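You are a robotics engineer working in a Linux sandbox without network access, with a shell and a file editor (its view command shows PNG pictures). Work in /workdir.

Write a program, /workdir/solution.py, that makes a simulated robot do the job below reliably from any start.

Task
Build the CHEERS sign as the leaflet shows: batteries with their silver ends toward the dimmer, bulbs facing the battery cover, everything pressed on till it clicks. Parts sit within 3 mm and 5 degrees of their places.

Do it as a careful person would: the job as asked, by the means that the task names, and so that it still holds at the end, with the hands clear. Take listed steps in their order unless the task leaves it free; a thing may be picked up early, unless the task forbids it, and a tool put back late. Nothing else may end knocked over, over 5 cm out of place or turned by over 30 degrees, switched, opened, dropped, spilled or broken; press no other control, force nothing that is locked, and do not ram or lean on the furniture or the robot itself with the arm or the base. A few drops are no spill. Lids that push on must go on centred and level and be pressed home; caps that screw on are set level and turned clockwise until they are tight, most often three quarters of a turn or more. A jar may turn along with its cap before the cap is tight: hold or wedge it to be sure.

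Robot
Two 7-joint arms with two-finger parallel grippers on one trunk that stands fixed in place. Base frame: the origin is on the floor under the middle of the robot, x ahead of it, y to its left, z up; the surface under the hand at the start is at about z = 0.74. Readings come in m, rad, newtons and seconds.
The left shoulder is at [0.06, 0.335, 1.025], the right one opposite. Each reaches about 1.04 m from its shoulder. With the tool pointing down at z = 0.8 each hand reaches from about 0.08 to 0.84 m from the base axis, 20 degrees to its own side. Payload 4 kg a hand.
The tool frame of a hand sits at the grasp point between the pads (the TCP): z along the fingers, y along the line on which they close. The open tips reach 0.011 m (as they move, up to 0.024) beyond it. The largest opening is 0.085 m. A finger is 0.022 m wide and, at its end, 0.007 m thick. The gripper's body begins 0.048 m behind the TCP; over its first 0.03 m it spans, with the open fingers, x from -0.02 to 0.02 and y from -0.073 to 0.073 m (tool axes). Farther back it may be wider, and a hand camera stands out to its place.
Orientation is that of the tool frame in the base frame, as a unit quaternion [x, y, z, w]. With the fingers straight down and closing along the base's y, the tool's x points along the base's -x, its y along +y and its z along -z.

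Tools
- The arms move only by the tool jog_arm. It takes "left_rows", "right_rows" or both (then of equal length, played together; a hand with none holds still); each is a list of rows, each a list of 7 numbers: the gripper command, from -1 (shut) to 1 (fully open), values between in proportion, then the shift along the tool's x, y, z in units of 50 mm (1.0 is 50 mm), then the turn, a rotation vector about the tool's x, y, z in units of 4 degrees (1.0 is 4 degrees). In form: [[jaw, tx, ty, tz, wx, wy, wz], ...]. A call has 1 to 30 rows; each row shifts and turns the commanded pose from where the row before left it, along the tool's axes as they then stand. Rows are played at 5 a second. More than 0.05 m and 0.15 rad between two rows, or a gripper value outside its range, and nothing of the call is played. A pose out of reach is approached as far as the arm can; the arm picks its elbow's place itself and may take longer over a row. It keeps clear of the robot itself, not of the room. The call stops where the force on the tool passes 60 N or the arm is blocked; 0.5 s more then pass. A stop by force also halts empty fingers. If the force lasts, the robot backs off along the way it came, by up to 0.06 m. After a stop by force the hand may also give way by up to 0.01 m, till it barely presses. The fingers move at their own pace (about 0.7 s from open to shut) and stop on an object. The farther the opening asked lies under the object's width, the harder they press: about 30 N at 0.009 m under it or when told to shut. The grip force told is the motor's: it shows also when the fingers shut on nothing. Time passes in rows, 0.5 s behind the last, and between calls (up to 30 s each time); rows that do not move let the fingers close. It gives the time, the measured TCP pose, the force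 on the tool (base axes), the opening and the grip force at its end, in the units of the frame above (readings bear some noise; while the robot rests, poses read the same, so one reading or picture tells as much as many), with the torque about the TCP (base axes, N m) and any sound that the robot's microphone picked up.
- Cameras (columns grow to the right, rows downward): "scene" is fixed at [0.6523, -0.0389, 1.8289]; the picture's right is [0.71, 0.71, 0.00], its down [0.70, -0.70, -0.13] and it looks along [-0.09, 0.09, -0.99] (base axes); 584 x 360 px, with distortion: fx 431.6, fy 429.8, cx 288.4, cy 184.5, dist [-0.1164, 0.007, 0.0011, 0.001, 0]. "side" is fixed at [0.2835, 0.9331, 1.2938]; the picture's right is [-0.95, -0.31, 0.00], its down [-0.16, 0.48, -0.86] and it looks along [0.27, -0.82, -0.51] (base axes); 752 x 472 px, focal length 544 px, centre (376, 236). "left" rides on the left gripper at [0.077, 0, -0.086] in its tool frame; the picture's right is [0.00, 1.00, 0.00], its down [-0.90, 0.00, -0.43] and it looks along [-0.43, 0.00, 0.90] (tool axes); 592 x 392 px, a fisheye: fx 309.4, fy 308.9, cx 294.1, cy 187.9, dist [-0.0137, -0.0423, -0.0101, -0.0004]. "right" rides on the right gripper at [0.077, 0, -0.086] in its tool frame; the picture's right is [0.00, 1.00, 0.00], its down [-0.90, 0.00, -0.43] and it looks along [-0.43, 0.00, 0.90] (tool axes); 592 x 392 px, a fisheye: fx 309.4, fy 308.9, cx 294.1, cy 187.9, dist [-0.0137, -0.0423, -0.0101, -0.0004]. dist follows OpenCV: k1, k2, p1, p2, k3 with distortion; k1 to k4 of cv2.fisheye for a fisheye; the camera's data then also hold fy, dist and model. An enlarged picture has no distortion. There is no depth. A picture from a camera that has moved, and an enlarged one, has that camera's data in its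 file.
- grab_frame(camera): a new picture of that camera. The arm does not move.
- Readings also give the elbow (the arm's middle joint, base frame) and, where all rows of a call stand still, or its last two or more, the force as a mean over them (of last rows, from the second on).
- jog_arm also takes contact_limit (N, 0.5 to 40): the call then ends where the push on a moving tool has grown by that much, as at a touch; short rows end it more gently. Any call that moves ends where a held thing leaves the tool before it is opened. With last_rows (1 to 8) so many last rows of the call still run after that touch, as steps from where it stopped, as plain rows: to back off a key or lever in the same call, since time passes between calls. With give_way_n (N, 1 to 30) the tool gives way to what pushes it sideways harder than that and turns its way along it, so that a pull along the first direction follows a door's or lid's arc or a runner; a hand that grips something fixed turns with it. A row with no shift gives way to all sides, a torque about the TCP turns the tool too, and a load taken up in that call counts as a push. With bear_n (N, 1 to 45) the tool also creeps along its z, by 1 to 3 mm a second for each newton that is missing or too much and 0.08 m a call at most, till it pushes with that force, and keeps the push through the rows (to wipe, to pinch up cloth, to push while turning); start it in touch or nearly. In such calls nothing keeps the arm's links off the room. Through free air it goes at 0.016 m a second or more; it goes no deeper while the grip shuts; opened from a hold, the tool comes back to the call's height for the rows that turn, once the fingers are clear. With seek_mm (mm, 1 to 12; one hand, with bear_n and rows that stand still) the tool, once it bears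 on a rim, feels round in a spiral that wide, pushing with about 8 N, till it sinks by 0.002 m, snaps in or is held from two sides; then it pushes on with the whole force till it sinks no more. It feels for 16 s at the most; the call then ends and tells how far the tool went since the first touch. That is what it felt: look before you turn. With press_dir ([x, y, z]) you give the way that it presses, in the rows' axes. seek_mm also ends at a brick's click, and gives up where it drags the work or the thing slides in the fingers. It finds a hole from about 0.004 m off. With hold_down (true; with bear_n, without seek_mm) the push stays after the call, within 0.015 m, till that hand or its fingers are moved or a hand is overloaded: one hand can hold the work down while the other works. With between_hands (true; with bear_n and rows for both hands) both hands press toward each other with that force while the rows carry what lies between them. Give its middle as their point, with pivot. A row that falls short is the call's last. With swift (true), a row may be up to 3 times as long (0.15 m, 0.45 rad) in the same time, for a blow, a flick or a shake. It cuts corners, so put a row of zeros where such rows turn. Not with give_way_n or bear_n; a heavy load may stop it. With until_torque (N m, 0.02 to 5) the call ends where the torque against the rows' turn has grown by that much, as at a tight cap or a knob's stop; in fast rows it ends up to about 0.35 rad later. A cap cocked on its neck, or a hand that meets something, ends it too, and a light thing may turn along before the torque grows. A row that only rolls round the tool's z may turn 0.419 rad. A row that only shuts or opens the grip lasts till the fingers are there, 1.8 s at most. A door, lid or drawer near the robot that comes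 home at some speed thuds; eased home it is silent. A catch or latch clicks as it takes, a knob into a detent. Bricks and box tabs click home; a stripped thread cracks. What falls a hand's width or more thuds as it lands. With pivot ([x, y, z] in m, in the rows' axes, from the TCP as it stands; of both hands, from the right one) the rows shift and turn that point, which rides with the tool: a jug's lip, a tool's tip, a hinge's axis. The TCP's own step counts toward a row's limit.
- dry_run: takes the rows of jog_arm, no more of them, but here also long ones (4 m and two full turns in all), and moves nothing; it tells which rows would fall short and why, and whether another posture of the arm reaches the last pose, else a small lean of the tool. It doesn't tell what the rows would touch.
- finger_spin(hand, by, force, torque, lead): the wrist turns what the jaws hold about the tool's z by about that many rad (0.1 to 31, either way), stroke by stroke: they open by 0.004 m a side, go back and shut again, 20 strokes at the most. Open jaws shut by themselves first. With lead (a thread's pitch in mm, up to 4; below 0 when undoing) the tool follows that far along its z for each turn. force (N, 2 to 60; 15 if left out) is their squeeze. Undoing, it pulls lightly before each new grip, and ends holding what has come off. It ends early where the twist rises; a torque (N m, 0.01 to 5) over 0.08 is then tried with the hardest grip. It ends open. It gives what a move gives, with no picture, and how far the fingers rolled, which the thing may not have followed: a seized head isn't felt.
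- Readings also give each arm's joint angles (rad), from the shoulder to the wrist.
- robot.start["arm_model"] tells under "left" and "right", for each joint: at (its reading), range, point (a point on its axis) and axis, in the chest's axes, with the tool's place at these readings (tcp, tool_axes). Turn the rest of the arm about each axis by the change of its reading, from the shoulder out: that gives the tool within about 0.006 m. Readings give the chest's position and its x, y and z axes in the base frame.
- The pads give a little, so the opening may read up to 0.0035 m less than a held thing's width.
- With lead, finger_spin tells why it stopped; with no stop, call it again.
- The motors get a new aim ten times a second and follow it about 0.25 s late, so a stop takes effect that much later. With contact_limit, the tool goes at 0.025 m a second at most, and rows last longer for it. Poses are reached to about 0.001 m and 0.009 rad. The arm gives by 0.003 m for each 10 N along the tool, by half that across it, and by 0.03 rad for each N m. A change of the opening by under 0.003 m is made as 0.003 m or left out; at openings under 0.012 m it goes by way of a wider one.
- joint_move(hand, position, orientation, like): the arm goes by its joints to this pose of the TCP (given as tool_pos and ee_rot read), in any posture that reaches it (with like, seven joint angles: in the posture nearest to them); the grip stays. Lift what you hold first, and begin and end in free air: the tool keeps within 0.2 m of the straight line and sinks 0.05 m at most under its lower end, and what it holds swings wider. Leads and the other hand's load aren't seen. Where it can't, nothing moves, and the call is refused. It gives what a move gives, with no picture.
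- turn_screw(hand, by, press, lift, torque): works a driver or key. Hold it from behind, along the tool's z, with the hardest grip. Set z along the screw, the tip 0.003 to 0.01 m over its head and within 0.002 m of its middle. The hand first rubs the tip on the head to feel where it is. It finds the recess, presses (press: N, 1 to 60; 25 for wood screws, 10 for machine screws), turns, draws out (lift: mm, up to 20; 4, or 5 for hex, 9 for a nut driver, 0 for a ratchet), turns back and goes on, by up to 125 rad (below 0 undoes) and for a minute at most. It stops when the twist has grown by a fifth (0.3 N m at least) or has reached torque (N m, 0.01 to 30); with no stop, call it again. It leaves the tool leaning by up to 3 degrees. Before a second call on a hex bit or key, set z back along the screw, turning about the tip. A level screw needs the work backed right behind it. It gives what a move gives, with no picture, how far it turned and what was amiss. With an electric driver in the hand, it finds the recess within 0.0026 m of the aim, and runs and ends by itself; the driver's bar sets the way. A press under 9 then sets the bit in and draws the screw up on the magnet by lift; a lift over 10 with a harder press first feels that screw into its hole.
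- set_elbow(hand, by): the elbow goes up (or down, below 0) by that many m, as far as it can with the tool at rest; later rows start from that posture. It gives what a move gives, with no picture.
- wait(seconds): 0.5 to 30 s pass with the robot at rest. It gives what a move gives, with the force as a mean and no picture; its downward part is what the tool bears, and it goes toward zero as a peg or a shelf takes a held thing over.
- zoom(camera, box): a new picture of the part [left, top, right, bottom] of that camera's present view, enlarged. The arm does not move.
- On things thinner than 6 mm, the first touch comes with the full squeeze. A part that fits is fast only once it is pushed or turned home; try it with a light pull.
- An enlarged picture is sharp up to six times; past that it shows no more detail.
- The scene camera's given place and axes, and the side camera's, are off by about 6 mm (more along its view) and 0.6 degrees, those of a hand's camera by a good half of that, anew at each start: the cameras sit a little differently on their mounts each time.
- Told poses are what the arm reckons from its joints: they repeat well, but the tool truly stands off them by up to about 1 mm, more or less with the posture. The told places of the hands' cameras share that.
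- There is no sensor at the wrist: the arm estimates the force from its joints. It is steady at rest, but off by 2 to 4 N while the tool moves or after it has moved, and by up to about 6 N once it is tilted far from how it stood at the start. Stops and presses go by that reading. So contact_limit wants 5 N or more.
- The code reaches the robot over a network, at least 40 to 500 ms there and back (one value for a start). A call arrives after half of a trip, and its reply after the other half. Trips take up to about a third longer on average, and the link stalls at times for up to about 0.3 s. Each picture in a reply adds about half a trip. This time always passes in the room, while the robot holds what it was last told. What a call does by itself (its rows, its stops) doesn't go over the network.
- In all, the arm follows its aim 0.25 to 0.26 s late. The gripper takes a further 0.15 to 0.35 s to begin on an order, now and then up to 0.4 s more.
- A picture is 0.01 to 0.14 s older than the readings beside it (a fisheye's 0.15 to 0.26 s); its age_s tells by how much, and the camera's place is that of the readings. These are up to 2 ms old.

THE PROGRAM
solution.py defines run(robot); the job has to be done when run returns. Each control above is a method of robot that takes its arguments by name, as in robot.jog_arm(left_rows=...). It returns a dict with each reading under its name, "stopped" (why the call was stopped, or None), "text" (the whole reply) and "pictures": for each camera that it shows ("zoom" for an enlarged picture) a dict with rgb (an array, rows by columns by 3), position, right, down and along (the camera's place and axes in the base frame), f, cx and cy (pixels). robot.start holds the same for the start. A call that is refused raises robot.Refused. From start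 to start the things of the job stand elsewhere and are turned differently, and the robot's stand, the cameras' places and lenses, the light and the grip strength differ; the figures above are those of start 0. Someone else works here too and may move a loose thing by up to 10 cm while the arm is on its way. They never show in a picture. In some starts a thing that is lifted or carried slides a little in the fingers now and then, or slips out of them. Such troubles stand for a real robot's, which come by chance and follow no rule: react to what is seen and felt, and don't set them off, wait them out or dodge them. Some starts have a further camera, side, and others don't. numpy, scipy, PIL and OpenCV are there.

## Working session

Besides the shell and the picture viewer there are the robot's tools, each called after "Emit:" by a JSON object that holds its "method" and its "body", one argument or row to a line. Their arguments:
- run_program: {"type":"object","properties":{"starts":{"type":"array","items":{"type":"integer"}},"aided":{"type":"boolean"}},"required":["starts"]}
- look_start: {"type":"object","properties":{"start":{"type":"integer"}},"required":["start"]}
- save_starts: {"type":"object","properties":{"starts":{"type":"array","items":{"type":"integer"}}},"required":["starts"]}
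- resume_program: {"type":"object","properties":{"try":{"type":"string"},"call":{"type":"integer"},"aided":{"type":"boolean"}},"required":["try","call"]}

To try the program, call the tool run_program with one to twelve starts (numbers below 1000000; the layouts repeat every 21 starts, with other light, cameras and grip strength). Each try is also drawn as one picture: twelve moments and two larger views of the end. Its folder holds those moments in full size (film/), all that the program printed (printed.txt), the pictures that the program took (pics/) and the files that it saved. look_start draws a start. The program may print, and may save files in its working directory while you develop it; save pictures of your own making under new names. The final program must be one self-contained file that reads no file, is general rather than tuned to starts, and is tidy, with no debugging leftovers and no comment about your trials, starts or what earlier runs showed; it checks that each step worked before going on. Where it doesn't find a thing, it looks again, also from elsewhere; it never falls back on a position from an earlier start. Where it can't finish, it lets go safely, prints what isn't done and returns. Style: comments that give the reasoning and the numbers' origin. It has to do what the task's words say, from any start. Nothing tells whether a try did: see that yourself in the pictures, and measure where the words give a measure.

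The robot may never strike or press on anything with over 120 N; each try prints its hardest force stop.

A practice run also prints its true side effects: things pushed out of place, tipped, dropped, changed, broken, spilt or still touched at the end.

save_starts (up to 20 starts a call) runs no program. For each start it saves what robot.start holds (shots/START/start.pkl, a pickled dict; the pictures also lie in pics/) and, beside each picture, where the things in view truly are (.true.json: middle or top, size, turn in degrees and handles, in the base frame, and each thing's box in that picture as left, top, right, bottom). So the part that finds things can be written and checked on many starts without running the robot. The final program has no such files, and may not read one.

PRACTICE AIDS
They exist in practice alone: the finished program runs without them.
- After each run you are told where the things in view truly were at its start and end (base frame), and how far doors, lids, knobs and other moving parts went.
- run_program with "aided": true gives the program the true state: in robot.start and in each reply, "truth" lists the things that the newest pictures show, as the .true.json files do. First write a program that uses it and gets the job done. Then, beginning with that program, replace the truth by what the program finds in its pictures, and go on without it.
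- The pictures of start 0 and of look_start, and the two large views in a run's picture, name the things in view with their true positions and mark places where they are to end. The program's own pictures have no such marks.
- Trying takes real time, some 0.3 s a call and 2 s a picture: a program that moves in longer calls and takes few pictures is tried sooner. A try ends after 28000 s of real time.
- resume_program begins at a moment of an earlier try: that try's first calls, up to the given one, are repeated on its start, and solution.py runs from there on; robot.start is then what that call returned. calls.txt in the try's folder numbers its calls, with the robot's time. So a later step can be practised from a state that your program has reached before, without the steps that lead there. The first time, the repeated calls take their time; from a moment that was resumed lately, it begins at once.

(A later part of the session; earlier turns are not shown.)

```bash
cd /workdir && cat src/p5_arm.py src/p6_planner.py
```

```text
# ------------------------------------------------------------------------------------------
# An arm: its geometry, and the robot's controls in terms of poses.
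# ------------------------------------------------------------------------------------------

class Setback(Exception):
    """A step did not work; the job looks again and plans anew."""


@dataclass
class Mount:
    pose: np.ndarray   # a camera's, in the tool's frame


class Arm:
    # The left arm as robot.start["arm_model"] describes it; the right arm is its mirror image.
    SHOULDER = np.array([60.0, 330.0, 1025.0])
    UPPER_ARM = np.array([0.0, 11.8, 420.8])
    FOREARM = np.array([0.0, -13.0, 314.3])
    HAND = 309.5
    # The joints' ranges, less 0.2 rad for jog_arm to work in. The elbow (4th) and the wrist
    # (6th) also stay a little bent, since a straight one can't follow a line.
    LOWEST = np.array([-2.85, -2.0, -2.85, 0.35, -2.85, 0.3, -2.85])
    HIGHEST = np.array([2.85, 2.0, 2.85, 2.33, 2.85, 1.88, 2.85])
    SWIVELS = np.linspace(-1.2, 1.2, 13)   # the third joint's angles that are tried

    def __init__(self, robot, side):
        self.robot, self.side = robot, side
        self.mirror = np.diag([1.0, 1.0 if side == "left" else -1.0, 1.0, 1.0])
        self.shoulder = self.mirror[:3, :3] @ self.SHOULDER
        self.opening = 85.0   # as last asked for
        self.note(robot.start)
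        picture = robot.start["pictures"][side]
        camera = shift(*1000 * np.array(picture["position"]))
        camera[:3, :3] = Rotation.from_matrix(np.c_[picture["right"], picture["down"], picture["along"]]).as_matrix()
        self.mount = Mount(inv(self.pose) @ camera)

    def note(self, reply):
        self.pose = shift(*1000 * np.array(reply[f"{self.side}_tool_pos"]))
        self.pose[:3, :3] = Rotation.from_quat(reply[f"{self.side}_ee_rot"]).as_matrix()
        self.joints = np.array(reply[f"{self.side}_joint angles"])
        self.width = 1000 * reply[f"{self.side}_width"]
        return reply

    def chain(self, joints):
        """For rows of joint angles: the tool's poses, and ten points along the arm's links."""
        q = np.atleast_2d(joints).T
        upper = spin(2, -q[0]) @ spin(1, q[1])
        lower = upper @ spin(2, q[2]) @ spin(1, q[3])
        tools = np.tile(np.eye(4), (q.shape[1], 1, 1))
        tools[:, :3, :3] = lower @ spin(2, q[4]) @ spin(1, q[5]) @ spin(2, q[6] + np.pi)
        links = np.stack([upper @ self.UPPER_ARM, lower @ self.FOREARM, self.HAND * tools[:, :3, 2]], 1)
        points = self.SHOULDER + np.clip(np.arange(10)[:, None] / 3 - np.arange(3), 0, 1) @ links
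        tools[:, :3, 3] = points[:, -1]
        return self.mirror @ tools @ self.mirror, points @ self.mirror[:3, :3]

    def postures(self, tool):
        """Joint angles that give a tool pose, a row for each of SWIVELS; nan where none do."""
        tool, q3 = self.mirror @ tool @ self.mirror, self.SWIVELS
        wrist = tool[:3, 3] - self.HAND * tool[:3, 2] - self.SHOULDER
        (_, a1, l1), (_, a2, l2) = self.UPPER_ARM, self.FOREARM
        # The wrist's distance fixes the elbow, its height the second joint, its bearing the first.
        straight, aside = 2 * l1 * l2, 2 * a1 * l2 * np.sin(q3)
        rest = wrist @ wrist - a1 ** 2 - a2 ** 2 - l1 ** 2 - l2 ** 2 - 2 * a1 * a2 * np.cos(q3)
        with np.errstate(invalid="ignore"):
            q4 = np.arctan2(aside, straight) + np.arccos(rest / np.hypot(straight, aside))
            elbow = spin(2, q3) @ spin(1, q4)
            span = elbow @ self.FOREARM + self.UPPER_ARM
            q2 = np.arccos(wrist[2] / np.hypot(span[:, 0], span[:, 2])) - np.arctan2(span[:, 0], span[:, 2])
        span = np.einsum("nij,nj->ni", spin(1, q2), span)
        q1 = np.arctan2(span[:, 1], span[:, 0]) - np.arctan2(wrist[1], wrist[0])
        hand = np.swapaxes(spin(2, -q1) @ spin(1, q2) @ elbow, 1, 2) @ tool[:3, :3]
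        joints = np.c_[q1, q2, q3, q4, np.arctan2(hand[:, 1, 2], hand[:, 0, 2]),
                       np.arccos(np.clip(hand[:, 2, 2], -1, 1)), np.arctan2(-hand[:, 2, 1], hand[:, 2, 0])]
        joints[~((joints > self.LOWEST) & (joints < self.HIGHEST)).all(1)] = np.nan
        return joints

    def solids(self, whole):
        """What of this arm can block a camera's view: the fingers alone, or all of it."""
        tip = fingertip(self.width)
        boxes = finger_boxes(self.width, tip) + hand_boxes(self.width, tip)[:None if whole else 3]
        solids = [carry(self.pose, block(*box)) for box in boxes]
        if whole:
            points, cube = self.chain(self.joints)[1][0], block(*[(-60, 60)] * 3)
            solids += [np.vstack([a + cube, b + cube]) for a, b in zip(points[:8], points[1:9])]
        return solids

    def play(self, steps, **options):
        """Rows from steps of three shifts in mm and a turn in degrees, in the tool's axes."""
        rows = [[self.opening / 42.5 - 1, *np.divide(step, (50, 50, 50, 4, 4, 4))] for step in steps]
        return self.note(self.robot.jog_arm(**{f"{self.side}_rows": np.array(rows).tolist()}, **options))

    def jog(self, goal, stride=20.0, **options):
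        """Go straight to a pose, from the measured one, in rows of about stride mm."""
        way = untwist(inv(self.pose) @ goal)
        count = int(np.clip(np.ceil(max(norm(way[:3]) / stride, norm(way[3:]) / 5)), 1, 30))
        turned = Rotation.from_rotvec(np.outer(np.arange(count) / -count, way[3:]), degrees=True)
        return self.play(np.c_[turned.apply(way[:3]), np.tile(way[3:], (count, 1))] / count, **options)

    def swing(self, joints):
        """Go to a posture by turning all joints evenly."""
        tool = self.chain(joints)[0][0]
        return self.note(self.robot.joint_move(
            hand=self.side, position=(tool[:3, 3] / 1000).tolist(),
            orientation=Rotation.from_matrix(tool[:3, :3]).as_quat().tolist(), like=joints.tolist()))

    def set_opening(self, opening):
        self.opening = float(np.clip(opening, 0, 85))
        self.play([np.zeros(6)])

    def press(self, force, **options):
        """Push straight down. Returns whether a click was heard."""
        down = (-self.pose[2, :3]).tolist()
        return clicked(self.play(np.zeros((10, 6)), bear_n=force, press_dir=down, **options))


def clicked(reply):
    return any(line.startswith("heard") and ("snap" in line or "click" in line)
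               for line in reply["text"].splitlines())


# ------------------------------------------------------------------------------------------
# Planning: how a part is held, by which hand, and where it is put down on the way.
# ------------------------------------------------------------------------------------------

@dataclass(frozen=True)
class Pinch:
    """Two opposite faces of a part that the pads can close on."""
    middle: tuple       # between the pads, in the part's frame
    axis: int           # along which the fingers close
    width: float
    depths: tuple       # how far the tips may reach past the middle, the best first
    cost: float = 0     # of using it rather than the surest one
    fitting: float = 0  # the tool's greatest slant when fitting the part; 0: only for carrying
    leeway: float = 7   # how far from the middle the pads may then be


def figure_pinches(height, shoulders, spines):
    return [Pinch((0, 0, 50), 1, 17.5, (10,), fitting=20),      # front and back
            Pinch((0, 0, 13), 0, 47, (8, 3.5, 1.5)),            # the foot's ends, to stand it up
            Pinch((0, 0, shoulders), 0, 44, (7, 4, 1), 2),
            *[Pinch((x, 0, height / 2), 2, height, (7, 4, 1), 2.5) for x in spines]]


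# The holder leaves a gap of 28 for a finger of 22, so a battery goes in with little slant.
PINCHES = {
    **{kind: figure_pinches(76, 58, (0,)) for kind in "CESR"},
    "H": figure_pinches(76, 58, (-14, 14)),
    "shamrock": figure_pinches(73, 44.5, (0,)),
    "battery": [Pinch((0, 0, 0), 1, 14, (5.3, 4, 2.5), fitting=10, leeway=2.5),
                *[Pinch((0, 0, z), 1, 14, (5.3, 4, 2.5), abs(z) / 12) for z in (-16, -8, 8, 16)],
                *[Pinch((0, y, 0.3), 2, 50, (5.3, 3.5), 2 + abs(y) / 5) for y in (-5, 0, 5)]],
    "cover": [Pinch((0, 0, 14), 1, 31, (8, 4), fitting=20),
              *[Pinch((x, 0, 14), 1, 31, (8, 4), 1) for x in (-45, 45)]],
    "knob": [Pinch((0, 0, 10), 1, 22.4, (7, 4, 2), fitting=28)],
}


@lru_cache(maxsize=None)
def gripper_skin(opening, width):
    """Points on the gripper. The fingers are as long as when they have closed to width; the
    hand's boxes are 4 larger all round, which its coarser points need."""
    tip = fingertip(width)
    return np.vstack([skin(*box, 3) for box in finger_boxes(opening, tip)]
                     + [skin(*(np.sort(box) + (-4, 4)), 10) for box in hand_boxes(opening, tip)])


@lru_cache(maxsize=None)
def thing_skin(kind):
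    return skin(*BOUNDS[kind], 8)


class Relief:
    """The height of whatever is on the table, on a 1 mm grid, widened by a margin. Since the
    hand comes and goes straight down and up, a pose that is above the relief can be reached."""
    CORNER = np.array([0, -800])

    def __init__(self, things, margin, under=None):
        self.height = np.full((1200, 1800), TABLE_Z, np.float32) if under is None else under.height.copy()
        for thing in things:
            for _, corners in SHAPES[thing.kind]:
                corners = carry(thing.pose, corners)
                hull = cv2.convexHull(np.round(corners[:, :2] - self.CORNER)[:, ::-1].astype(np.int32))
                left, top = np.maximum(hull.min((0, 1)) - margin - 1, 0)
                right, bottom = np.maximum(hull.max((0, 1)) + margin + 2, 0)
                window = self.height[top:bottom, left:right]
                if window.size:
                    patch = cv2.fillConvexPoly(np.zeros(window.shape, np.uint8), hull - (left, top), 1)
                    window[grown(patch, margin) & (window < corners[:, 2].max())] = corners[:, 2].max()

    def clearance(self, poses, points):
        points = carry(poses, points)
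        row, column = np.moveaxis((points[..., :2] - self.CORNER + 0.5).astype(int), -1, 0)
        return (points[..., 2] - self.height[row.clip(0, 1199), column.clip(0, 1799)]).min()


@dataclass
class Grasp:
    arm: Arm
    thing: Thing
    pinch: Pinch
    opening: float       # of the fingers, while they come and go
    tool: np.ndarray     # the tool's pose when it closes
    grip: np.ndarray     # the thing's pose in the tool's frame
    joints: np.ndarray = None   # the posture above it
    cost: float = 0
    skim: float = 1.5    # the tips' least height over what lies below: poses are good to about 1

    def can_fit(self, seat):
        """The pads must push it in about straight, and near enough to where they were meant to."""
        off_centre = carry(self.grip, np.array(self.pinch.middle, float))[0, 0]
        return slant(seat @ inv(self.grip)) < self.pinch.fitting and abs(off_centre) < self.pinch.leeway

    def can_set_down(self, rest):
        """Beyond about 60 degrees of slant the boxes on the wrist touch the table."""
        tool = rest @ inv(self.grip)
        return slant(tool) < 63 and abs(tool[2, 1]) < 0.1 and carry(tool, self.skin)[:, 2].min() > self.skim

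    @property
    def skin(self):
        return gripper_skin(self.opening, self.pinch.width)

    @property
    def laden_skin(self):
        return np.vstack([self.skin, carry(self.grip, thing_skin(self.thing.kind))])


@dataclass
class Move:
    grasp: Grasp
    target: np.ndarray   # the thing's pose at the end
    joints: np.ndarray   # the posture above that
    final: bool          # the target is the thing's seat, not a stop on the table
    cost: float


class Planner:
    # Room left round other things, and between each open pad and the part: ample if it can be had.
    # The third figure is the greatest cost of a pinch that is allowed: a tight spot is the lesser evil.
    CARE = ((9, 7, 1.9), (4, 5, 1.9), (2, 3.5, 1.9), (4, 5, 9), (2, 3.5, 9), (1, 2.5, 9))
    HOVER = 65    # above a grasp; the tips then clear a standing figure, and the camera sees it
    # The idle arm waits with its hand 260 before its shoulder and 250 over the table.
    PARKED = np.array([0, -0.05, 0, 2.1, 0, 1.09, 0])

    def __init__(self, arms, table):
        self.arms, self.table = arms, table

    def other(self, arm):
        return self.arms[1 - self.arms.index(arm)]

    def room(self, arm, joints, idle):
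        """The room that postures have to spare, between the links' middle lines and: the other
        arm, the columns under the shoulders, and the table's ends (a wall may stand 100 beyond)."""
        links, others = arm.chain(joints)[1][:, 2:], self.other(arm).chain(idle)[1][0]
        room = np.minimum(norm(links[:, :, None] - others).min((1, 2)) - 220, links[:, 4:, 0].min(1) - 230)
        if self.table.base:
            room = np.minimum(room, 635 - abs(links[..., 1] - self.table.base.pose[1, 3]).max(1))
        return room

    @staticmethod
    def strain(joints, start):
        """Low for an elbow that is up and bent, a wrist that isn't twisted, and a short way."""
        return (joints[..., 2] ** 2 + 0.3 * joints[..., 4] ** 2 + 3 * np.maximum(0.7 - joints[..., 3], 0)
                + 0.25 * abs(joints - start).max(-1))

    def posture(self, arm, tool, lift=0.0, start=None):
        """The best posture at lift above a tool pose from which the arm can go down to it."""
        if norm(tool[:3, 3] - arm.HAND * tool[:3, 2] - arm.shoulder) > 730:
            return None
        low, high = arm.postures(tool), arm.postures(raised(tool, lift))
        fits = abs(low - high).max(1) < 1
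        if fits.any():
            fits &= np.minimum(self.room(arm, low, self.PARKED), self.room(arm, high, self.PARKED)) > 0
        strain = np.where(fits, self.strain(high, arm.joints if start is None else start), np.inf)
        return high[np.argmin(strain)] if fits.any() else None

    def airspace(self, without=None):
        """The relief that a travelling hand keeps above."""
        return Relief([thing for thing in self.table.things if thing is not without], 14)

    def lift(self, tool, points, airspace):
        return max(self.HOVER, 20 - airspace.clearance(tool, points))

    def way(self, arm, goal, points, airspace):
        """Postures that lead to the goal: straight there if that is free, else with the arm
        raised at the shoulder, else by ever wider detours."""
        ends, up = np.array([arm.joints, goal]), -np.eye(7)[1]
        dice = np.random.default_rng(0)
        detours = [[], *(ends + rise * up for rise in (0.08, 0.16, 0.28)),
                   *(np.clip(ends + 0.25 * up + dice.normal(0, spread, (2, 7)), arm.LOWEST, arm.HIGHEST)
                     for spread in np.linspace(0.05, 0.6, 600))]
        # A start that is already too close may be left, but must not get any worse.
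        idle = self.other(arm).joints
        least_height = min(10, airspace.clearance(arm.chain(arm.joints)[0], points) - 1)
        least_room = min(-25, self.room(arm, arm.joints, idle)[0] - 5)
        for detour in detours:
            way = [arm.joints, *detour, goal]
            path = np.vstack([np.linspace(a, b, 3 + int(abs(b - a).max() / 0.03)) for a, b in zip(way, way[1:])])
            if (self.room(arm, path, idle).min() > least_room
                    and airspace.clearance(arm.chain(path)[0], points[::3]) > least_height):
                return [stop for a, b in zip(way, way[1:]) for stop in self.legs(arm, a, b)]
        raise Setback("there is no free way for the arm")

    def legs(self, arm, start, goal):
        """joint_move takes the even way only if the tool stays near the straight line (200 aside,
        50 under), so a way is halved till it does, with room to spare."""
        places = arm.chain(np.linspace(start, goal, 21))[0][:, :3, 3]
        if (norm(places - np.linspace(places[0], places[-1], 21)).max() < 130
                and places[:, 2].min() > places[[0, -1], 2].min() - 30):
            return [goal]
        return self.legs(arm, start, (start + goal) / 2) + self.legs(arm, (start + goal) / 2, goal)

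    def viewpoint(self, arm, point, distance, yaw, look_ahead):
        """A posture from which the hand's camera sees a point: as nearly as can be from the
        given distance, with the given yaw and that many degrees off the vertical."""
        airspace, wishes = self.airspace(), itertools.product(range(-180, 180, 20), range(-20, 41, 10))
        for more_yaw, more_ahead in sorted(wishes, key=lambda wish: abs(wish[0]) + 2 * abs(wish[1])):
            # The camera sits at (77, 0, -86) and looks 25.5 degrees off the fingers.
            tool = turn("z", yaw + more_yaw) @ turn("y", 25.5 - look_ahead - more_ahead) @ DOWN
            tool = shift(*point) @ tool @ turn("y", -25.5) @ shift(z=-distance) @ turn("y", 25.5) \
                @ shift(-77, 0, 86)
            joints = self.posture(arm, tool)
            if joints is not None and airspace.clearance(tool, gripper_skin(85, 0)) > 25:
                return joints
        return None

    def holds(self, thing, pinches):
        """(cost, pinch, tool pose at the pinch's middle, the same with its lean) for each way of
        coming at a thing from above. The tool may swing about the closing line. To reach farther
        it may also lean sideways a little; the thing then rights itself between the pads."""
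        for pinch, twin, side in itertools.product(pinches, twins(thing.kind), (1, -1)):
            across = side * (thing.pose @ twin)[:3, pinch.axis]
            if abs(across[2]) > 0.5 or side < 0 and thing.kind in SYMMETRY:
                continue
            along = np.cross(across, (0, 0, -1)) / norm(across[:2])
            frame = shift(*carry(thing.pose @ twin, np.array(pinch.middle, float))[0])
            frame[:3, :3] = np.c_[along, across, np.cross(along, across)]
            leans = (0,) if thing.kind == "knob" else (0, 6, -6, 11, -11, 16, -16)
            for swing, lean in itertools.product((0, 8, 16, 24, 33, 42, 52), leans):
                for pitch in {swing, -swing}:
                    cost = pinch.cost + (swing / 30) ** 2 + abs(lean) / 3
                    yield (cost, pinch, frame @ turn("y", pitch),
                           frame @ turn("x", lean) @ turn("y", pitch))

    def grasps(self, thing, pinches, gap, relief, airspace, useful):
        """The grasps that are free and within reach, the best first. useful(grasp) sorts out
        those that are of no use afterwards."""
        found = []
        for cost, pinch, square, leaning in sorted(self.holds(thing, pinches), key=lambda hold: hold[0]):
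            if len(found) > 12 and cost > min(grasp.cost for grasp in found) + 2:
                break
            for arm in self.arms:
                if norm(leaning[:3, 3] - (arm.HAND + 20) * leaning[:3, 2] - arm.shoulder) > 740:
                    continue
                for depth in pinch.depths:
                    back = shift(z=depth - fingertip(pinch.width))
                    grasp = Grasp(arm, thing, pinch, min(pinch.width + 2 * gap, 85), leaning @ back,
                                  inv(square @ back) @ thing.pose)
                    if useful(grasp) and relief.clearance(grasp.tool, grasp.skin) > grasp.skim:
                        lift = self.lift(grasp.tool, grasp.laden_skin, airspace)
                        grasp.joints = self.posture(arm, grasp.tool, lift)
                        if grasp.joints is not None:
                            grasp.cost = cost + self.strain(grasp.joints, arm.joints)
                            found.append(grasp)
                        break
        return sorted(found, key=lambda grasp: grasp.cost)

    def refresh(self, grasp, planned):
        """Carry a grasp over from the pose that it was planned for to the thing's latest one."""
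        thing = grasp.thing
        tool = min((thing.pose @ twin @ inv(planned) @ grasp.tool for twin in twins(thing.kind)),
                   key=lambda tool: norm(untwist(inv(grasp.tool) @ tool)))
        change = untwist(inv(grasp.tool) @ tool)
        relief = Relief(self.table.things, 1)
        if (norm(change[:3]) > 12 or norm(change[3:]) > 8 or relief.clearance(tool, grasp.skin) < 0.5
                or self.posture(grasp.arm, tool) is None):
            raise Setback(f"the {thing.kind} lies otherwise than was thought")
        grasp.tool = tool

    def placings(self, grasp, targets, relief, airspace, final):
        """The moves that bring a grasped thing to some of these poses, the easiest first."""
        moves = []
        for target in targets:
            tool = target @ inv(grasp.grip)
            if relief.clearance(tool, grasp.skin) > grasp.skim:
                lift = self.lift(tool, grasp.laden_skin, airspace)
                joints = self.posture(grasp.arm, tool, lift, grasp.joints)
                if joints is not None:
                    cost = grasp.cost + self.strain(joints, grasp.joints)
                    moves.append(Move(grasp, target, joints, final, cost))
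        return sorted(moves, key=lambda move: move.cost)

    def stops(self, kind, rest, near, airspace):
        """For each free spot before or beside the base, the poses that a thing can take there."""
        base = self.table.base.pose[:3, 3]
        spots = [np.array([x, y]) for x in base[0] + np.arange(-240, 1, 30)
                 for y in base[1] + np.arange(-440, 441, 40) if x > 330]
        for spot in sorted(spots, key=lambda spot: norm((spot - (base[0] - 160, near)) * (1.5, 1))):
            poses = [shift(*spot, TABLE_Z) @ turn("z", yaw) @ rest for yaw in range(0, 360, 30)]
            poses = [pose for pose in poses if airspace.clearance(pose, thing_skin(kind)) > -5]
            if poses:
                yield poses

    def surroundings(self, thing, margin):
        """Reliefs of all other things: for the fingers, for travelling, and for fitting (there the
        fingers belong close to the base, and to the neighbours)."""
        others = [other for other in self.table.things if other is not thing]
        return (Relief(others, margin), self.airspace(thing),
                Relief([other for other in others if other is not self.table.base], 2))

    def route(self, thing, seat, moves, care, around, held=None):
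        """The first of so many moves that bring a thing to its seat, or None. With no seat, any
        free spot will do. held is the grasp if the thing is in a hand already."""
        (_, gap, dearest), (others, airspace, on_base) = care, around

        def grasps(pinches, useful):
            if held:
                return [held] if held.pinch in pinches and useful(held) else []
            pinches = [pinch for pinch in pinches if pinch.cost <= dearest]
            return self.grasps(thing, pinches, gap, Relief([thing], 1, others), airspace, useful)

        if moves == 1 and seat is not None:
            found, seats = [], [seat @ twin for twin in twins(thing.kind)]
            for grasp in grasps([pinch for pinch in PINCHES[thing.kind] if pinch.fitting],
                                lambda grasp: grasp.can_fit(seat)):
                if not found or grasp.cost < min(move.cost for move in found):
                    found += self.placings(grasp, seats, on_base, airspace, True)
            return min(found, key=lambda move: move.cost, default=None)
        # The move before the fitting leaves the thing the way up in which it is fitted. Any other
        # leaves it as it lies, or as it hangs in the hand if that is all that can be done.
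        rests = sorted(RESTS[thing.kind], key=lambda rest: -rest[2, :3] @ thing.pose[2, :3])
        if moves == 2:
            rests = RESTS[thing.kind][:1]
        elif not held:
            rests = rests[:1]
        elif seat is None:
            rests += lying(thing.kind, DOWN @ shift(*-held.grip[:3, 3]) @ held.grip)
        near = thing.middle[1] if seat is None else (thing.middle[1] + 2 * seat[1, 3]) / 3
        for rest in rests:
            found = grasps(PINCHES[thing.kind], lambda grasp: grasp.can_set_down(rest))
            for i, grasp in enumerate(found):
                if sum(earlier.arm is grasp.arm for earlier in found[:i]) > 2:
                    continue
                for poses in itertools.islice(self.stops(thing.kind, rest, near, airspace), 40):
                    for move in self.placings(grasp, poses, others, airspace, False)[:4]:
                        there = Thing(thing.kind, move.target)
                        if seat is None or self.route(there, seat, moves - 1, care, around):
                            return move
        return None

    def onward(self, held, seat):
        """The move for a thing that is in the hand already."""
        goals = [(seat, moves) for moves in (1, 2, 3) if seat is not None] + [(None, 1)]
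        for (seat, moves), care in itertools.product(goals, self.CARE[:2]):
            if move := self.route(held.thing, seat, moves, care, self.surroundings(held.thing, care[0]), held):
                return move
        return None

    def plan(self, kind, seat):
        """The next move toward having a thing of this kind on its seat, or None."""
        # One that has fallen on the base comes first, since it is in the way.
        things = sorted(self.table.loose(kind), key=lambda thing: (thing.middle[2] < TABLE_Z + 42,
                                                                   norm(thing.middle - seat[:3, 3])))
        for care, moves, thing in itertools.product(self.CARE, (1, 2, 3), things):
            if move := self.route(thing, seat, moves, care, self.surroundings(thing, care[0])):
                return move
        # It is hemmed in: a neighbour has to go.
        for care, thing, other in itertools.product(self.CARE, things, self.table.loose()):
            if other is not thing and norm(other.middle - thing.middle) < 110:
                if move := self.route(other, None, 1, care, self.surroundings(other, care[0])):
                    return move
        return None
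```

```bash
cd /workdir && cat src/p7_job.py src/z_dev.py
```

```text
# ------------------------------------------------------------------------------------------
# The job.
# ------------------------------------------------------------------------------------------

# The leaflet's steps in their order: each part with its seat in the base's frame. A battery's
# z, its silver end, points along the base's x to the dimmer; the figures' -y faces the cover.
STEPS = [*[("battery", shift(*holder, BASE_TOP + 11) @ turn("y", 90)) for holder in HOLDERS],
         ("cover", shift(*HOLDERS[1], BASE_TOP)),
         ("knob", shift(*DIMMER, BASE_TOP)),
         *[(kind, shift(*socket, BASE_TOP))
           for kind, socket in zip(["shamrock", *"CHEERS", "shamrock"], SOCKETS)]]


class Job:
    ZOOM = [134, 10, 454, 330]   # the fisheye's middle: 70 degrees wide, the fingers at the bottom
    TOUCH = 6                    # N; the force reading wanders by 2 to 4 N in a move
    # How high above its seat a part that is out of line comes to rest: on the holder's dividers,
    # on the holder itself, on the shaft, or (a figure) on the pins.
    RIMS = {"battery": 15, "cover": 19, "knob": 11}

    def __init__(self, robot):
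        self.robot = robot
        self.arms = [Arm(robot, side) for side in ("left", "right")]
        self.table = Table()
        self.planner = Planner(self.arms, self.table)
        self.held = None        # the grasp, while a thing is in a hand
        self.last_seen = None   # where the thing in work was last

    # ---- Getting about ---------------------------------------------------------------------

    def outline(self, arm):
        """The points of a hand and its load, and the relief that they have to stay above."""
        if self.held and self.held.arm is arm:
            return self.held.laden_skin, self.planner.airspace(self.held.thing)
        return gripper_skin(round(arm.opening), 0), self.planner.airspace()

    def go(self, arm, joints):
        if abs(arm.joints - joints).max() > 0.02:
            for stop in self.planner.way(arm, joints, *self.outline(arm)):
                reply = arm.swing(stop)
                self.check_hold()
                if reply["stopped"]:
                    raise Setback(reply["stopped"])

    def travel(self, arm, joints):
        """One arm works at a time; the other is parked first."""
        other = self.planner.other(arm)
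        if abs(other.joints - Planner.PARKED).max() > 0.2:
            self.go(other, Planner.PARKED)
        self.go(arm, joints)

    def rise(self, arm, at_least=0.0):
        """Straight up, till the hand is above everything near it."""
        points, airspace = self.outline(arm)
        height = max(at_least, 20 - airspace.clearance(arm.pose, points))
        if height > 3:
            arm.jog(raised(arm.pose, min(height, 130)), 12)

    def lower(self, arm, goal, expected=0):
        """Sideways to above a pose, then slowly down till it is reached or something is touched,
        as is expected below the given height. Returns how far above the pose the tool stopped,
        and whether a click was heard."""
        height = arm.pose[2, 3] - goal[2, 3]
        arm.jog(raised(goal, height), 10)
        for _ in range(6):
            # A long descent strays by up to 1.5, so it is aimed again shortly before the end.
            stop = 25 if height > 40 else 0
            reply = arm.jog(raised(goal, stop), 2.5, contact_limit=self.TOUCH)
            before, height = height, arm.pose[2, 3] - goal[2, 3]
            # A stray force reading also stops the tool, but doesn't keep it from going on.
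            if (height < expected or before - height < 4) if reply["stopped"] else not stop:
                break
        self.check_hold()
        return height, clicked(reply)

    # ---- Looking ---------------------------------------------------------------------------

    def picture(self, arm):
        arm.note(self.robot.wait(seconds=0.5))   # a picture is up to 0.26 s older than its pose
        self.check_hold()
        picture = self.robot.zoom(camera=arm.side, box=self.ZOOM)["pictures"]["zoom"]
        return View(picture, arm.pose, arm.mount, arm.solids(False) + self.planner.other(arm).solids(True))

    def look(self, arm):
        """Take a picture, and bring the base, the load and the loose things up to date by it."""
        view = self.picture(arm)
        if self.held:
            self.held.thing.pose = self.held.arm.pose @ self.held.grip
        if not self.table.follow_base(view):
            self.rise(arm)
            self.locate_base(arm)
            raise Setback("the base has been moved")
        if self.held:
            self.measure_grip(view)
        self.table.update(view)
        return view

    def visit(self, arm, point, distance, yaw=0, look_ahead=0):
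        """Go to where a point is seen, if there is such a place. yaw counts from the wrist's
        easiest position, in which the camera is on the far side of the hand."""
        bearing = heading(np.subtract(point, arm.shoulder))
        joints = self.planner.viewpoint(arm, point, distance, bearing + 180 + yaw, look_ahead)
        if joints is not None:
            self.travel(arm, joints)
        return joints is not None

    def locate_base(self, arm):
        """Find the base from high above, starting with the middle of the space before the robot."""
        for x, y in ((580, 150), (580, 0), (580, 300), (480, 150), (680, 150), (580, -150)):
            if self.visit(arm, (x, y, TABLE_Z), 480, look_ahead=-5):
                view = self.picture(arm)
                if self.table.find_base(view):
                    return view
        raise Setback("the base is not to be seen")

    def calibrate(self, arm):
        """A hand's camera sits some 4 mm and 0.4 degrees off its told pose. Views of the base
        from opposite sides, slants and distances tell that error from the base's own place."""
        views, base = [self.locate_base(arm)], self.table.base
        point = base.middle + (0, np.clip(arm.shoulder[1] - base.middle[1], -130, 130), 0)
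        for yaw, look_ahead in ((-75, 25), (0, -15), (75, 25)):
            if self.visit(arm, point, 210, yaw, look_ahead):
                views.append(self.picture(arm))
        before = base.pose, arm.mount.pose
        adjust(views, self.table.things, [Freedom(base, shift(*base.middle), (10, 10, 0, 0, 0, 3)),
                                          Freedom(arm.mount, arm.mount.pose, (4, 4, 6, 0.4, 0.4, 0.4))],
               (12, 8, 5, 3, 1.5, 1))
        if min(view.judge(base, self.table.things)[1] for view in views) < Table.LIKELY:
            base.pose, arm.mount.pose = before
            raise Setback("the views of the base don't agree")

    def find_leaflet(self):
        arm, base, views = self.arms[0], self.table.base, []
        for side in (-50, 50):
            if self.visit(arm, base.middle + (190, side, 0), 430, look_ahead=-35):
                views.append(self.picture(arm))
        leaflet = sighted_leaflet(*views, base) if len(views) == 2 else None
        if leaflet is None:
            raise Setback("the leaflet is not to be seen")
        self.table.things.append(leaflet)

    def survey(self, round_=0, until=lambda: False):
        """Look all over the table; each further round does it from nearer and from other sides."""
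        spots = [(140, 0), (140, 340), (-130, 340), (-130, 0), (-130, -340), (140, -340)]
        if round_:
            spots = [(x, y * way) for x, way in ((190, 1), (0, -1), (-190, 1)) for y in range(-440, 441, 220)]
            spots.sort(key=lambda spot: -spot[1] // 500)
        for x, y in spots:
            self.inspect(self.table.base.middle + (x, y, 0), 320 if round_ else 400, (0, 60, -60)[round_ % 3])
            if until():
                return

    def inspect(self, point, distance, yaw=0):
        for arm in sorted(self.arms, key=lambda arm: norm(point - arm.shoulder)):
            if self.visit(arm, point, distance, yaw, look_ahead=-10 if point[0] > 620 else 5):
                return self.look(arm)
        return None

    def search(self, kind, round_):
        """Look for a part: round where it was last seen, then everywhere."""
        if self.last_seen is not None:
            point, self.last_seen = np.r_[self.last_seen[:2], TABLE_Z], None
            for distance, yaw in ((330, 0), (280, 80)):
                self.inspect(point, distance, yaw)
                if self.table.loose(kind):
                    return
        self.survey(round_, until=lambda: round_ < 2 and self.table.loose(kind))

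    # ---- Holding ---------------------------------------------------------------------------

    def check_hold(self):
        """The fingers close further once a thing has slipped out."""
        grasp = self.held
        if grasp:
            self.last_seen = carry(grasp.arm.pose @ grasp.grip, BOUNDS[grasp.thing.kind].mean(1))[0]
            if grasp.arm.width < grasp.pinch.width - 8:
                self.table.things.remove(grasp.thing)
                self.held = self.table.carried = None
                grasp.arm.set_opening(85)
                raise Setback(f"the {grasp.thing.kind} has slipped out of the fingers")

    def measure_grip(self, view):
        """The pads fix a thing across them, but it can slide along them and swing between them."""
        grasp, things = self.held, self.table.things
        thing, tool = grasp.thing, grasp.arm.pose
        pads = tool @ shift(*carry(grasp.grip, np.array(grasp.pinch.middle, float))[0])
        before, middle = thing.pose, thing.middle
        # Its depth between the pads is known better from the grasp than from the picture, so that
        # is set free only if the thing has plainly moved.
        miss = adjust([view], things, [Freedom(thing, pads, (2, 1, 0, 0.3, 3, 0.3))], (5, 3, 1.5, 1))
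        if norm(thing.middle - middle) > 2 or miss > 1:
            thing.pose = before
            adjust([view], things, [Freedom(thing, pads, (4, 1, 4, 0.3, 8, 0.3))], (9, 5, 3, 1.5, 1))
        grasp.grip = inv(tool) @ thing.pose

    def take(self, grasp):
        arm, thing = grasp.arm, grasp.thing
        self.last_seen, planned = thing.middle, thing.pose
        self.travel(arm, grasp.joints)
        arm.set_opening(max(grasp.opening, 60))   # so that the fingers hide less
        self.look(arm)
        # It may have been moved, or have been taken for something else from afar.
        thing = min(self.table.loose(thing.kind), key=lambda it: norm(it.middle - self.last_seen), default=None)
        if thing is None:
            raise Setback(f"the {grasp.thing.kind} is not where it was")
        grasp.thing = thing
        self.planner.refresh(grasp, planned)
        arm.set_opening(grasp.opening)
        if self.lower(arm, grasp.tool)[0] > 2:
            raise Setback(f"the fingers met something on their way to the {thing.kind}")
        grasp.grip = shift(*(inv(arm.pose) @ grasp.tool)[:3, 3] * (1, 0, 1)) @ grasp.grip
        arm.set_opening(0)
        if abs(arm.width - grasp.pinch.width) > 4.5:
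            arm.set_opening(grasp.opening)
            raise Setback(f"the fingers did not close on the {thing.kind} as they should")
        # From here on a touch ends each descent, so the tips may come right down to the table.
        self.held, self.table.carried, grasp.skim = grasp, thing, -2.5
        self.rise(arm, Planner.HOVER)
        self.check_hold()

    def let_go(self):
        grasp, arm = self.held, self.held.arm
        grasp.thing.pose = arm.pose @ grasp.grip
        arm.set_opening(grasp.opening)
        self.held = self.table.carried = None
        self.rise(arm, Planner.HOVER)

    def set_down(self, move):
        grasp, arm = move.grasp, move.grasp.arm
        self.travel(arm, move.joints)
        self.look(arm)
        others, airspace, _ = self.planner.surroundings(grasp.thing, 1)
        if not (self.planner.placings(grasp, [move.target], others, airspace, False)
                and others.clearance(move.target, thing_skin(grasp.thing.kind)) > -5):
            raise Setback("the spot is taken, or the part has slid too far in the fingers")
        if self.lower(arm, raised(move.target @ inv(grasp.grip), -4), 6)[0] > 9:
            raise Setback(f"the {grasp.thing.kind} met something above the table")
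        self.let_go()
        grasp.thing.pose = move.target

    def fit(self, move, seat):
        """Line the held part up with its seat by pictures that show both, and press it home."""
        grasp, arm, base = move.grasp, move.grasp.arm, self.table.base
        thing, rim = grasp.thing, self.RIMS.get(grasp.thing.kind, 10)
        seat = min((seat @ twin for twin in twins(thing.kind)),
                   key=lambda pose: norm(untwist(inv(base.pose @ pose) @ move.target)[3:]))

        def aim():
            self.look(arm)
            if not grasp.can_fit(base.pose @ seat):
                raise Setback(f"the {thing.kind} has slid too far in the fingers")
            return base.pose @ seat @ inv(grasp.grip)

        self.travel(arm, move.joints)
        if self.lower(arm, raised(aim(), rim + 8))[0] > 3:
            raise Setback(f"the {thing.kind} met something above its seat")
        for attempt in range(3):
            goal = aim()
            height, home = self.lower(arm, goal, rim + 2)
            # Pushed down on one end, a battery or the cover would only swing in the fingers.
            if not home and (height < rim - 3 or thing.kind not in ("battery", "cover")):
                seek = {"seek_mm": 3 + attempt} if height > rim - 3 or attempt else {}
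                home = arm.press(25 + 5 * attempt, **seek)
            self.check_hold()
            if home:
                break
            arm.jog(raised(arm.pose, goal[2, 3] + rim + 8 - arm.pose[2, 3]), 5)
        else:
            grasp.skim, grasp.pinch = -2.5, replace(grasp.pinch, fitting=0)   # so it is grasped anew
            raise Setback(f"the {thing.kind} does not click home")
        self.let_go()
        thing.seat = seat
        self.table.carry_fitted()
        if not self.seated(thing, self.look(arm)):
            thing.seat = None
            raise Setback(f"the {thing.kind} is not in its place")

    def seated(self, thing, view):
        """Whether a view shows the thing within the task's 3 mm and 5 degrees of its seat."""
        seat, middle = thing.pose, thing.middle
        adjust([view], self.table.things, [Freedom(thing, shift(*middle), (2, 2, 2, 2, 2, 2))], (5, 3, 1.5, 1))
        good = (view.judge(thing, self.table.things)[1] > 0.5 and norm(thing.middle - middle) < 3
                and norm(untwist(inv(seat) @ thing.pose)[3:]) < 5)
        if good:
            thing.pose = seat
        return good

    # ---- The steps -------------------------------------------------------------------------

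    def persist(self, action, tries):
        """Repeat an action, drawing back after each setback, till it goes through."""
        for left in reversed(range(tries)):
            try:
                return action()
            except (Setback, self.robot.Refused) as setback:
                print(f"Setback: {setback}")
                if not left:
                    raise
                for arm in self.arms:
                    self.rise(arm)

    def build(self, kind, seat):
        """Bring one part to its seat, by as many moves as that takes."""
        rounds = itertools.count()

        def advance():
            for _ in range(8):
                goal = self.table.base.pose @ seat
                if self.held:
                    move = self.planner.onward(self.held, goal if self.held.thing.kind == kind else None)
                elif move := self.planner.plan(kind, goal):
                    self.take(move.grasp)
                if move is None:
                    round_ = next(rounds)
                    if self.held or round_ > 3:
                        break
                    self.search(kind, round_)
                elif move.final:
                    return self.fit(move, seat)
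                else:
                    self.set_down(move)
            raise Setback(f"no way was found to bring the {kind} to its place")

        self.persist(advance, 12)

    def prepare(self):
        for arm in reversed(self.arms):
            self.persist(lambda: self.calibrate(arm), 3)
        self.persist(self.find_leaflet, 2)
        self.persist(self.survey, 3)

    def clear_away(self):
        """Leave nothing in the fingers, and take both hands away."""
        if self.held and (move := self.planner.onward(self.held, None)):
            self.set_down(move)
        for arm in self.arms:
            self.rise(arm)
            self.go(arm, Planner.PARKED)


def run(robot):
    job, to_do = Job(robot), list(STEPS)
    try:
        job.prepare()
        while to_do:
            job.build(*to_do[0])
            to_do.pop(0)
    except (Setback, robot.Refused):
        print("Not fitted: " + ", ".join(kind for kind, _ in to_do))
    job.persist(job.clear_away, 3)


# ======================= development only =======================
import pickle, time, traceback, functools
np.set_printoptions(precision=1, suppress=True, linewidth=200)
DEV = {"n": 0, "t": 0, "truth": None, "job": None}
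NAME={'battery':'battery','battery cover':'cover','dimmer knob':'knob','shamrock':'shamrock','sign base':'base','cell rest':'rest','leaflet':'leaflet'}
def desc(t):
    up = t.pose[2, :3]
    yaw = heading(t.pose[:3, 2] if t.kind == 'battery' else t.pose[:3, 0])
    return "%s %s yaw %.1f up %s" % (t.kind, t.middle, yaw, np.array2string(up, precision=2))
LOG = open("log.txt", "w"); _print = print
def log(*a): _print("[%6.1f]" % DEV["t"], *a, flush=True, file=LOG)
def print(*a): log("!!", *a); _print("[%.0f]" % DEV["t"], *a)
class Spy:
    def __init__(s, r): s.r = r; s.start = r.start; s.Refused = r.Refused
    def __getattr__(s, name):
        f = getattr(s.r, name)
        def g(**kw):
            o = f(**kw)
            DEV["t"] = o.get("time_s", DEV["t"])
            if name == "zoom": DEV["pic"] = o["pictures"]["zoom"]; DEV["truth"] = o.get("truth")
            extra = [l.replace("the force on the tool changed by as much as was asked","touch").replace("; the commanded pose now lies on the row's line, as far along as the tool got","")[:170] for l in o["text"].split("\n") if l and not l.startswith(("left_", "right_", "chest", "time_s", "left joints", "right joints")) and name != "zoom" and not l.startswith("truth")]
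            if extra and name != "wait": log("      ~", name, {k: v for k, v in kw.items() if k in ("contact_limit", "bear_n", "seek_mm")}, " / ".join(extra))
            return o
        return g
def wrap(cls, name):
    def deco(h):
        f = getattr(cls, name)
        setattr(cls, name, lambda *a, **k: h(f, *a, **k))
    return deco
@wrap(Job, "picture")
def _(f, job, arm):
    v = f(job, arm); DEV["n"] += 1; v.n = DEV["n"]
    g = job.held
    ok, jpg = cv2.imencode(".png", DEV["pic"]["rgb"])
    pickle.dump(dict(pic={**DEV["pic"], "rgb": None}, png=jpg, mount=arm.mount.pose, side=arm.side, tool=arm.pose, width=arm.width,
                     blinds=arm.solids(False) + job.planner.other(arm).solids(True), truth=DEV["truth"],
                     things=[(t.kind, t.pose, t.seat) for t in job.table.things],
                     held=g and (job.table.things.index(g.thing), g.grip, PINCHES[g.thing.kind][0].middle if g.pinch not in PINCHES[g.thing.kind] else g.pinch.middle)), open("v%03d.pkl" % v.n, "wb"))
    return v
@wrap(Table, "update")
def _(f, tb, v):
    before = {t: t.pose for t in tb.things}; t0 = time.process_time()
    f(tb, v)
    for t in before:
        if t not in tb.things: log("   v%d  - lost" % v.n, desc(t))
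        elif t.seat is None and t.kind != 'base' and norm(t.middle - Thing(t.kind, before[t]).middle) > 3: log("   v%d  * moved" % v.n, desc(t), t.middle - Thing(t.kind, before[t]).middle)
    for t in tb.things:
        if t not in before: log("   v%d  + new" % v.n, desc(t), "%.2f %.2f" % v.judge(t, tb.things))
@wrap(Table, "follow_base")
def _(f, tb, v):
    b = tb.base.pose; r = f(tb, v); d = untwist(inv(b) @ tb.base.pose); j = v.judge(tb.base, tb.things)
    if not r or norm(d[:2]) > 2.5 or (j[0] > 0.08 and j[1] < 0.7): log("   v%d  base" % v.n, r, d, "%.2f %.2f" % j)
    return r
@wrap(Job, "calibrate")
def _(f, job, arm):
    f(job, arm); log("calibrated", arm.side, np.array2string(untwist(inv(shift(77,0,-86)@turn('y',-25.45)@turn('z',90))@arm.mount.pose), precision=2), desc(job.table.base))
@wrap(Job, "find_leaflet")
def _(f, job):
    f(job); t = job.table.things[-1]; log("leaflet", t.pose[:3, 3], heading(t.pose[:3, 0]))
@wrap(Job, "measure_grip")
def _(f, job, v):
    g = job.held; m = np.array(g.pinch.middle, float); a = g.grip
    f(job, v)
    log("   v%d  grip" % v.n, carry(g.grip, m)[0], "d", carry(g.grip, m)[0] - carry(a, m)[0], untwist(g.grip @ inv(a))[3:], "%.2f %.2f" % v.judge(g.thing, job.table.things), "w %.1f" % g.arm.width)
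@wrap(Job, "take")
def _(f, job, g):
    log("TAKE", g.arm.side, desc(g.thing), "pinch", PINCHES[g.thing.kind].index(g.pinch), "slant %.0f lean %.0f open %.0f" % (slant(g.tool), np.degrees(np.arcsin(g.tool[2, 1])), g.opening))
    f(job, g)
@wrap(Job, "set_down")
def _(f, job, m):
    log(" PUT", desc(Thing(m.grasp.thing.kind, m.target))); f(job, m)
@wrap(Job, "fit")
def _(f, job, m, seat):
    log(" FIT", m.grasp.thing.kind); f(job, m, seat)
@wrap(Job, "lower")
def _(f, job, arm, goal, *a):
    r = f(job, arm, goal, *a); log("      lower h %.1f" % r[0], r[1], "err", (arm.pose - goal)[:2, 3], untwist(arm.pose @ inv(goal))[3:]); DEV["goal"] = goal; return r
@wrap(Arm, "press")
def _(f, arm, force, **k):
    r = f(arm, force, **k); log("      press", force, k, r, (arm.pose - DEV["goal"])[:3, 3]); return r
@wrap(Job, "seated")
def _(f, job, t, v):
    s, m = t.pose, t.middle
    adjust([v], job.table.things, [Freedom(t, shift(*m), (2, 2, 2, 2, 2, 2))], (5, 3, 1.5, 1))
    log("   v%d  seated?" % v.n, t.middle - m, untwist(t.pose @ inv(s))[3:], "%.2f %.2f" % v.judge(t, job.table.things)); t.pose = s
    return f(job, t, v)
_run = run
def run(robot):
    try: _run(Spy(robot))
    except Exception: traceback.print_exc(file=__import__("sys").stdout)
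    print("END pictures", DEV["n"])
```

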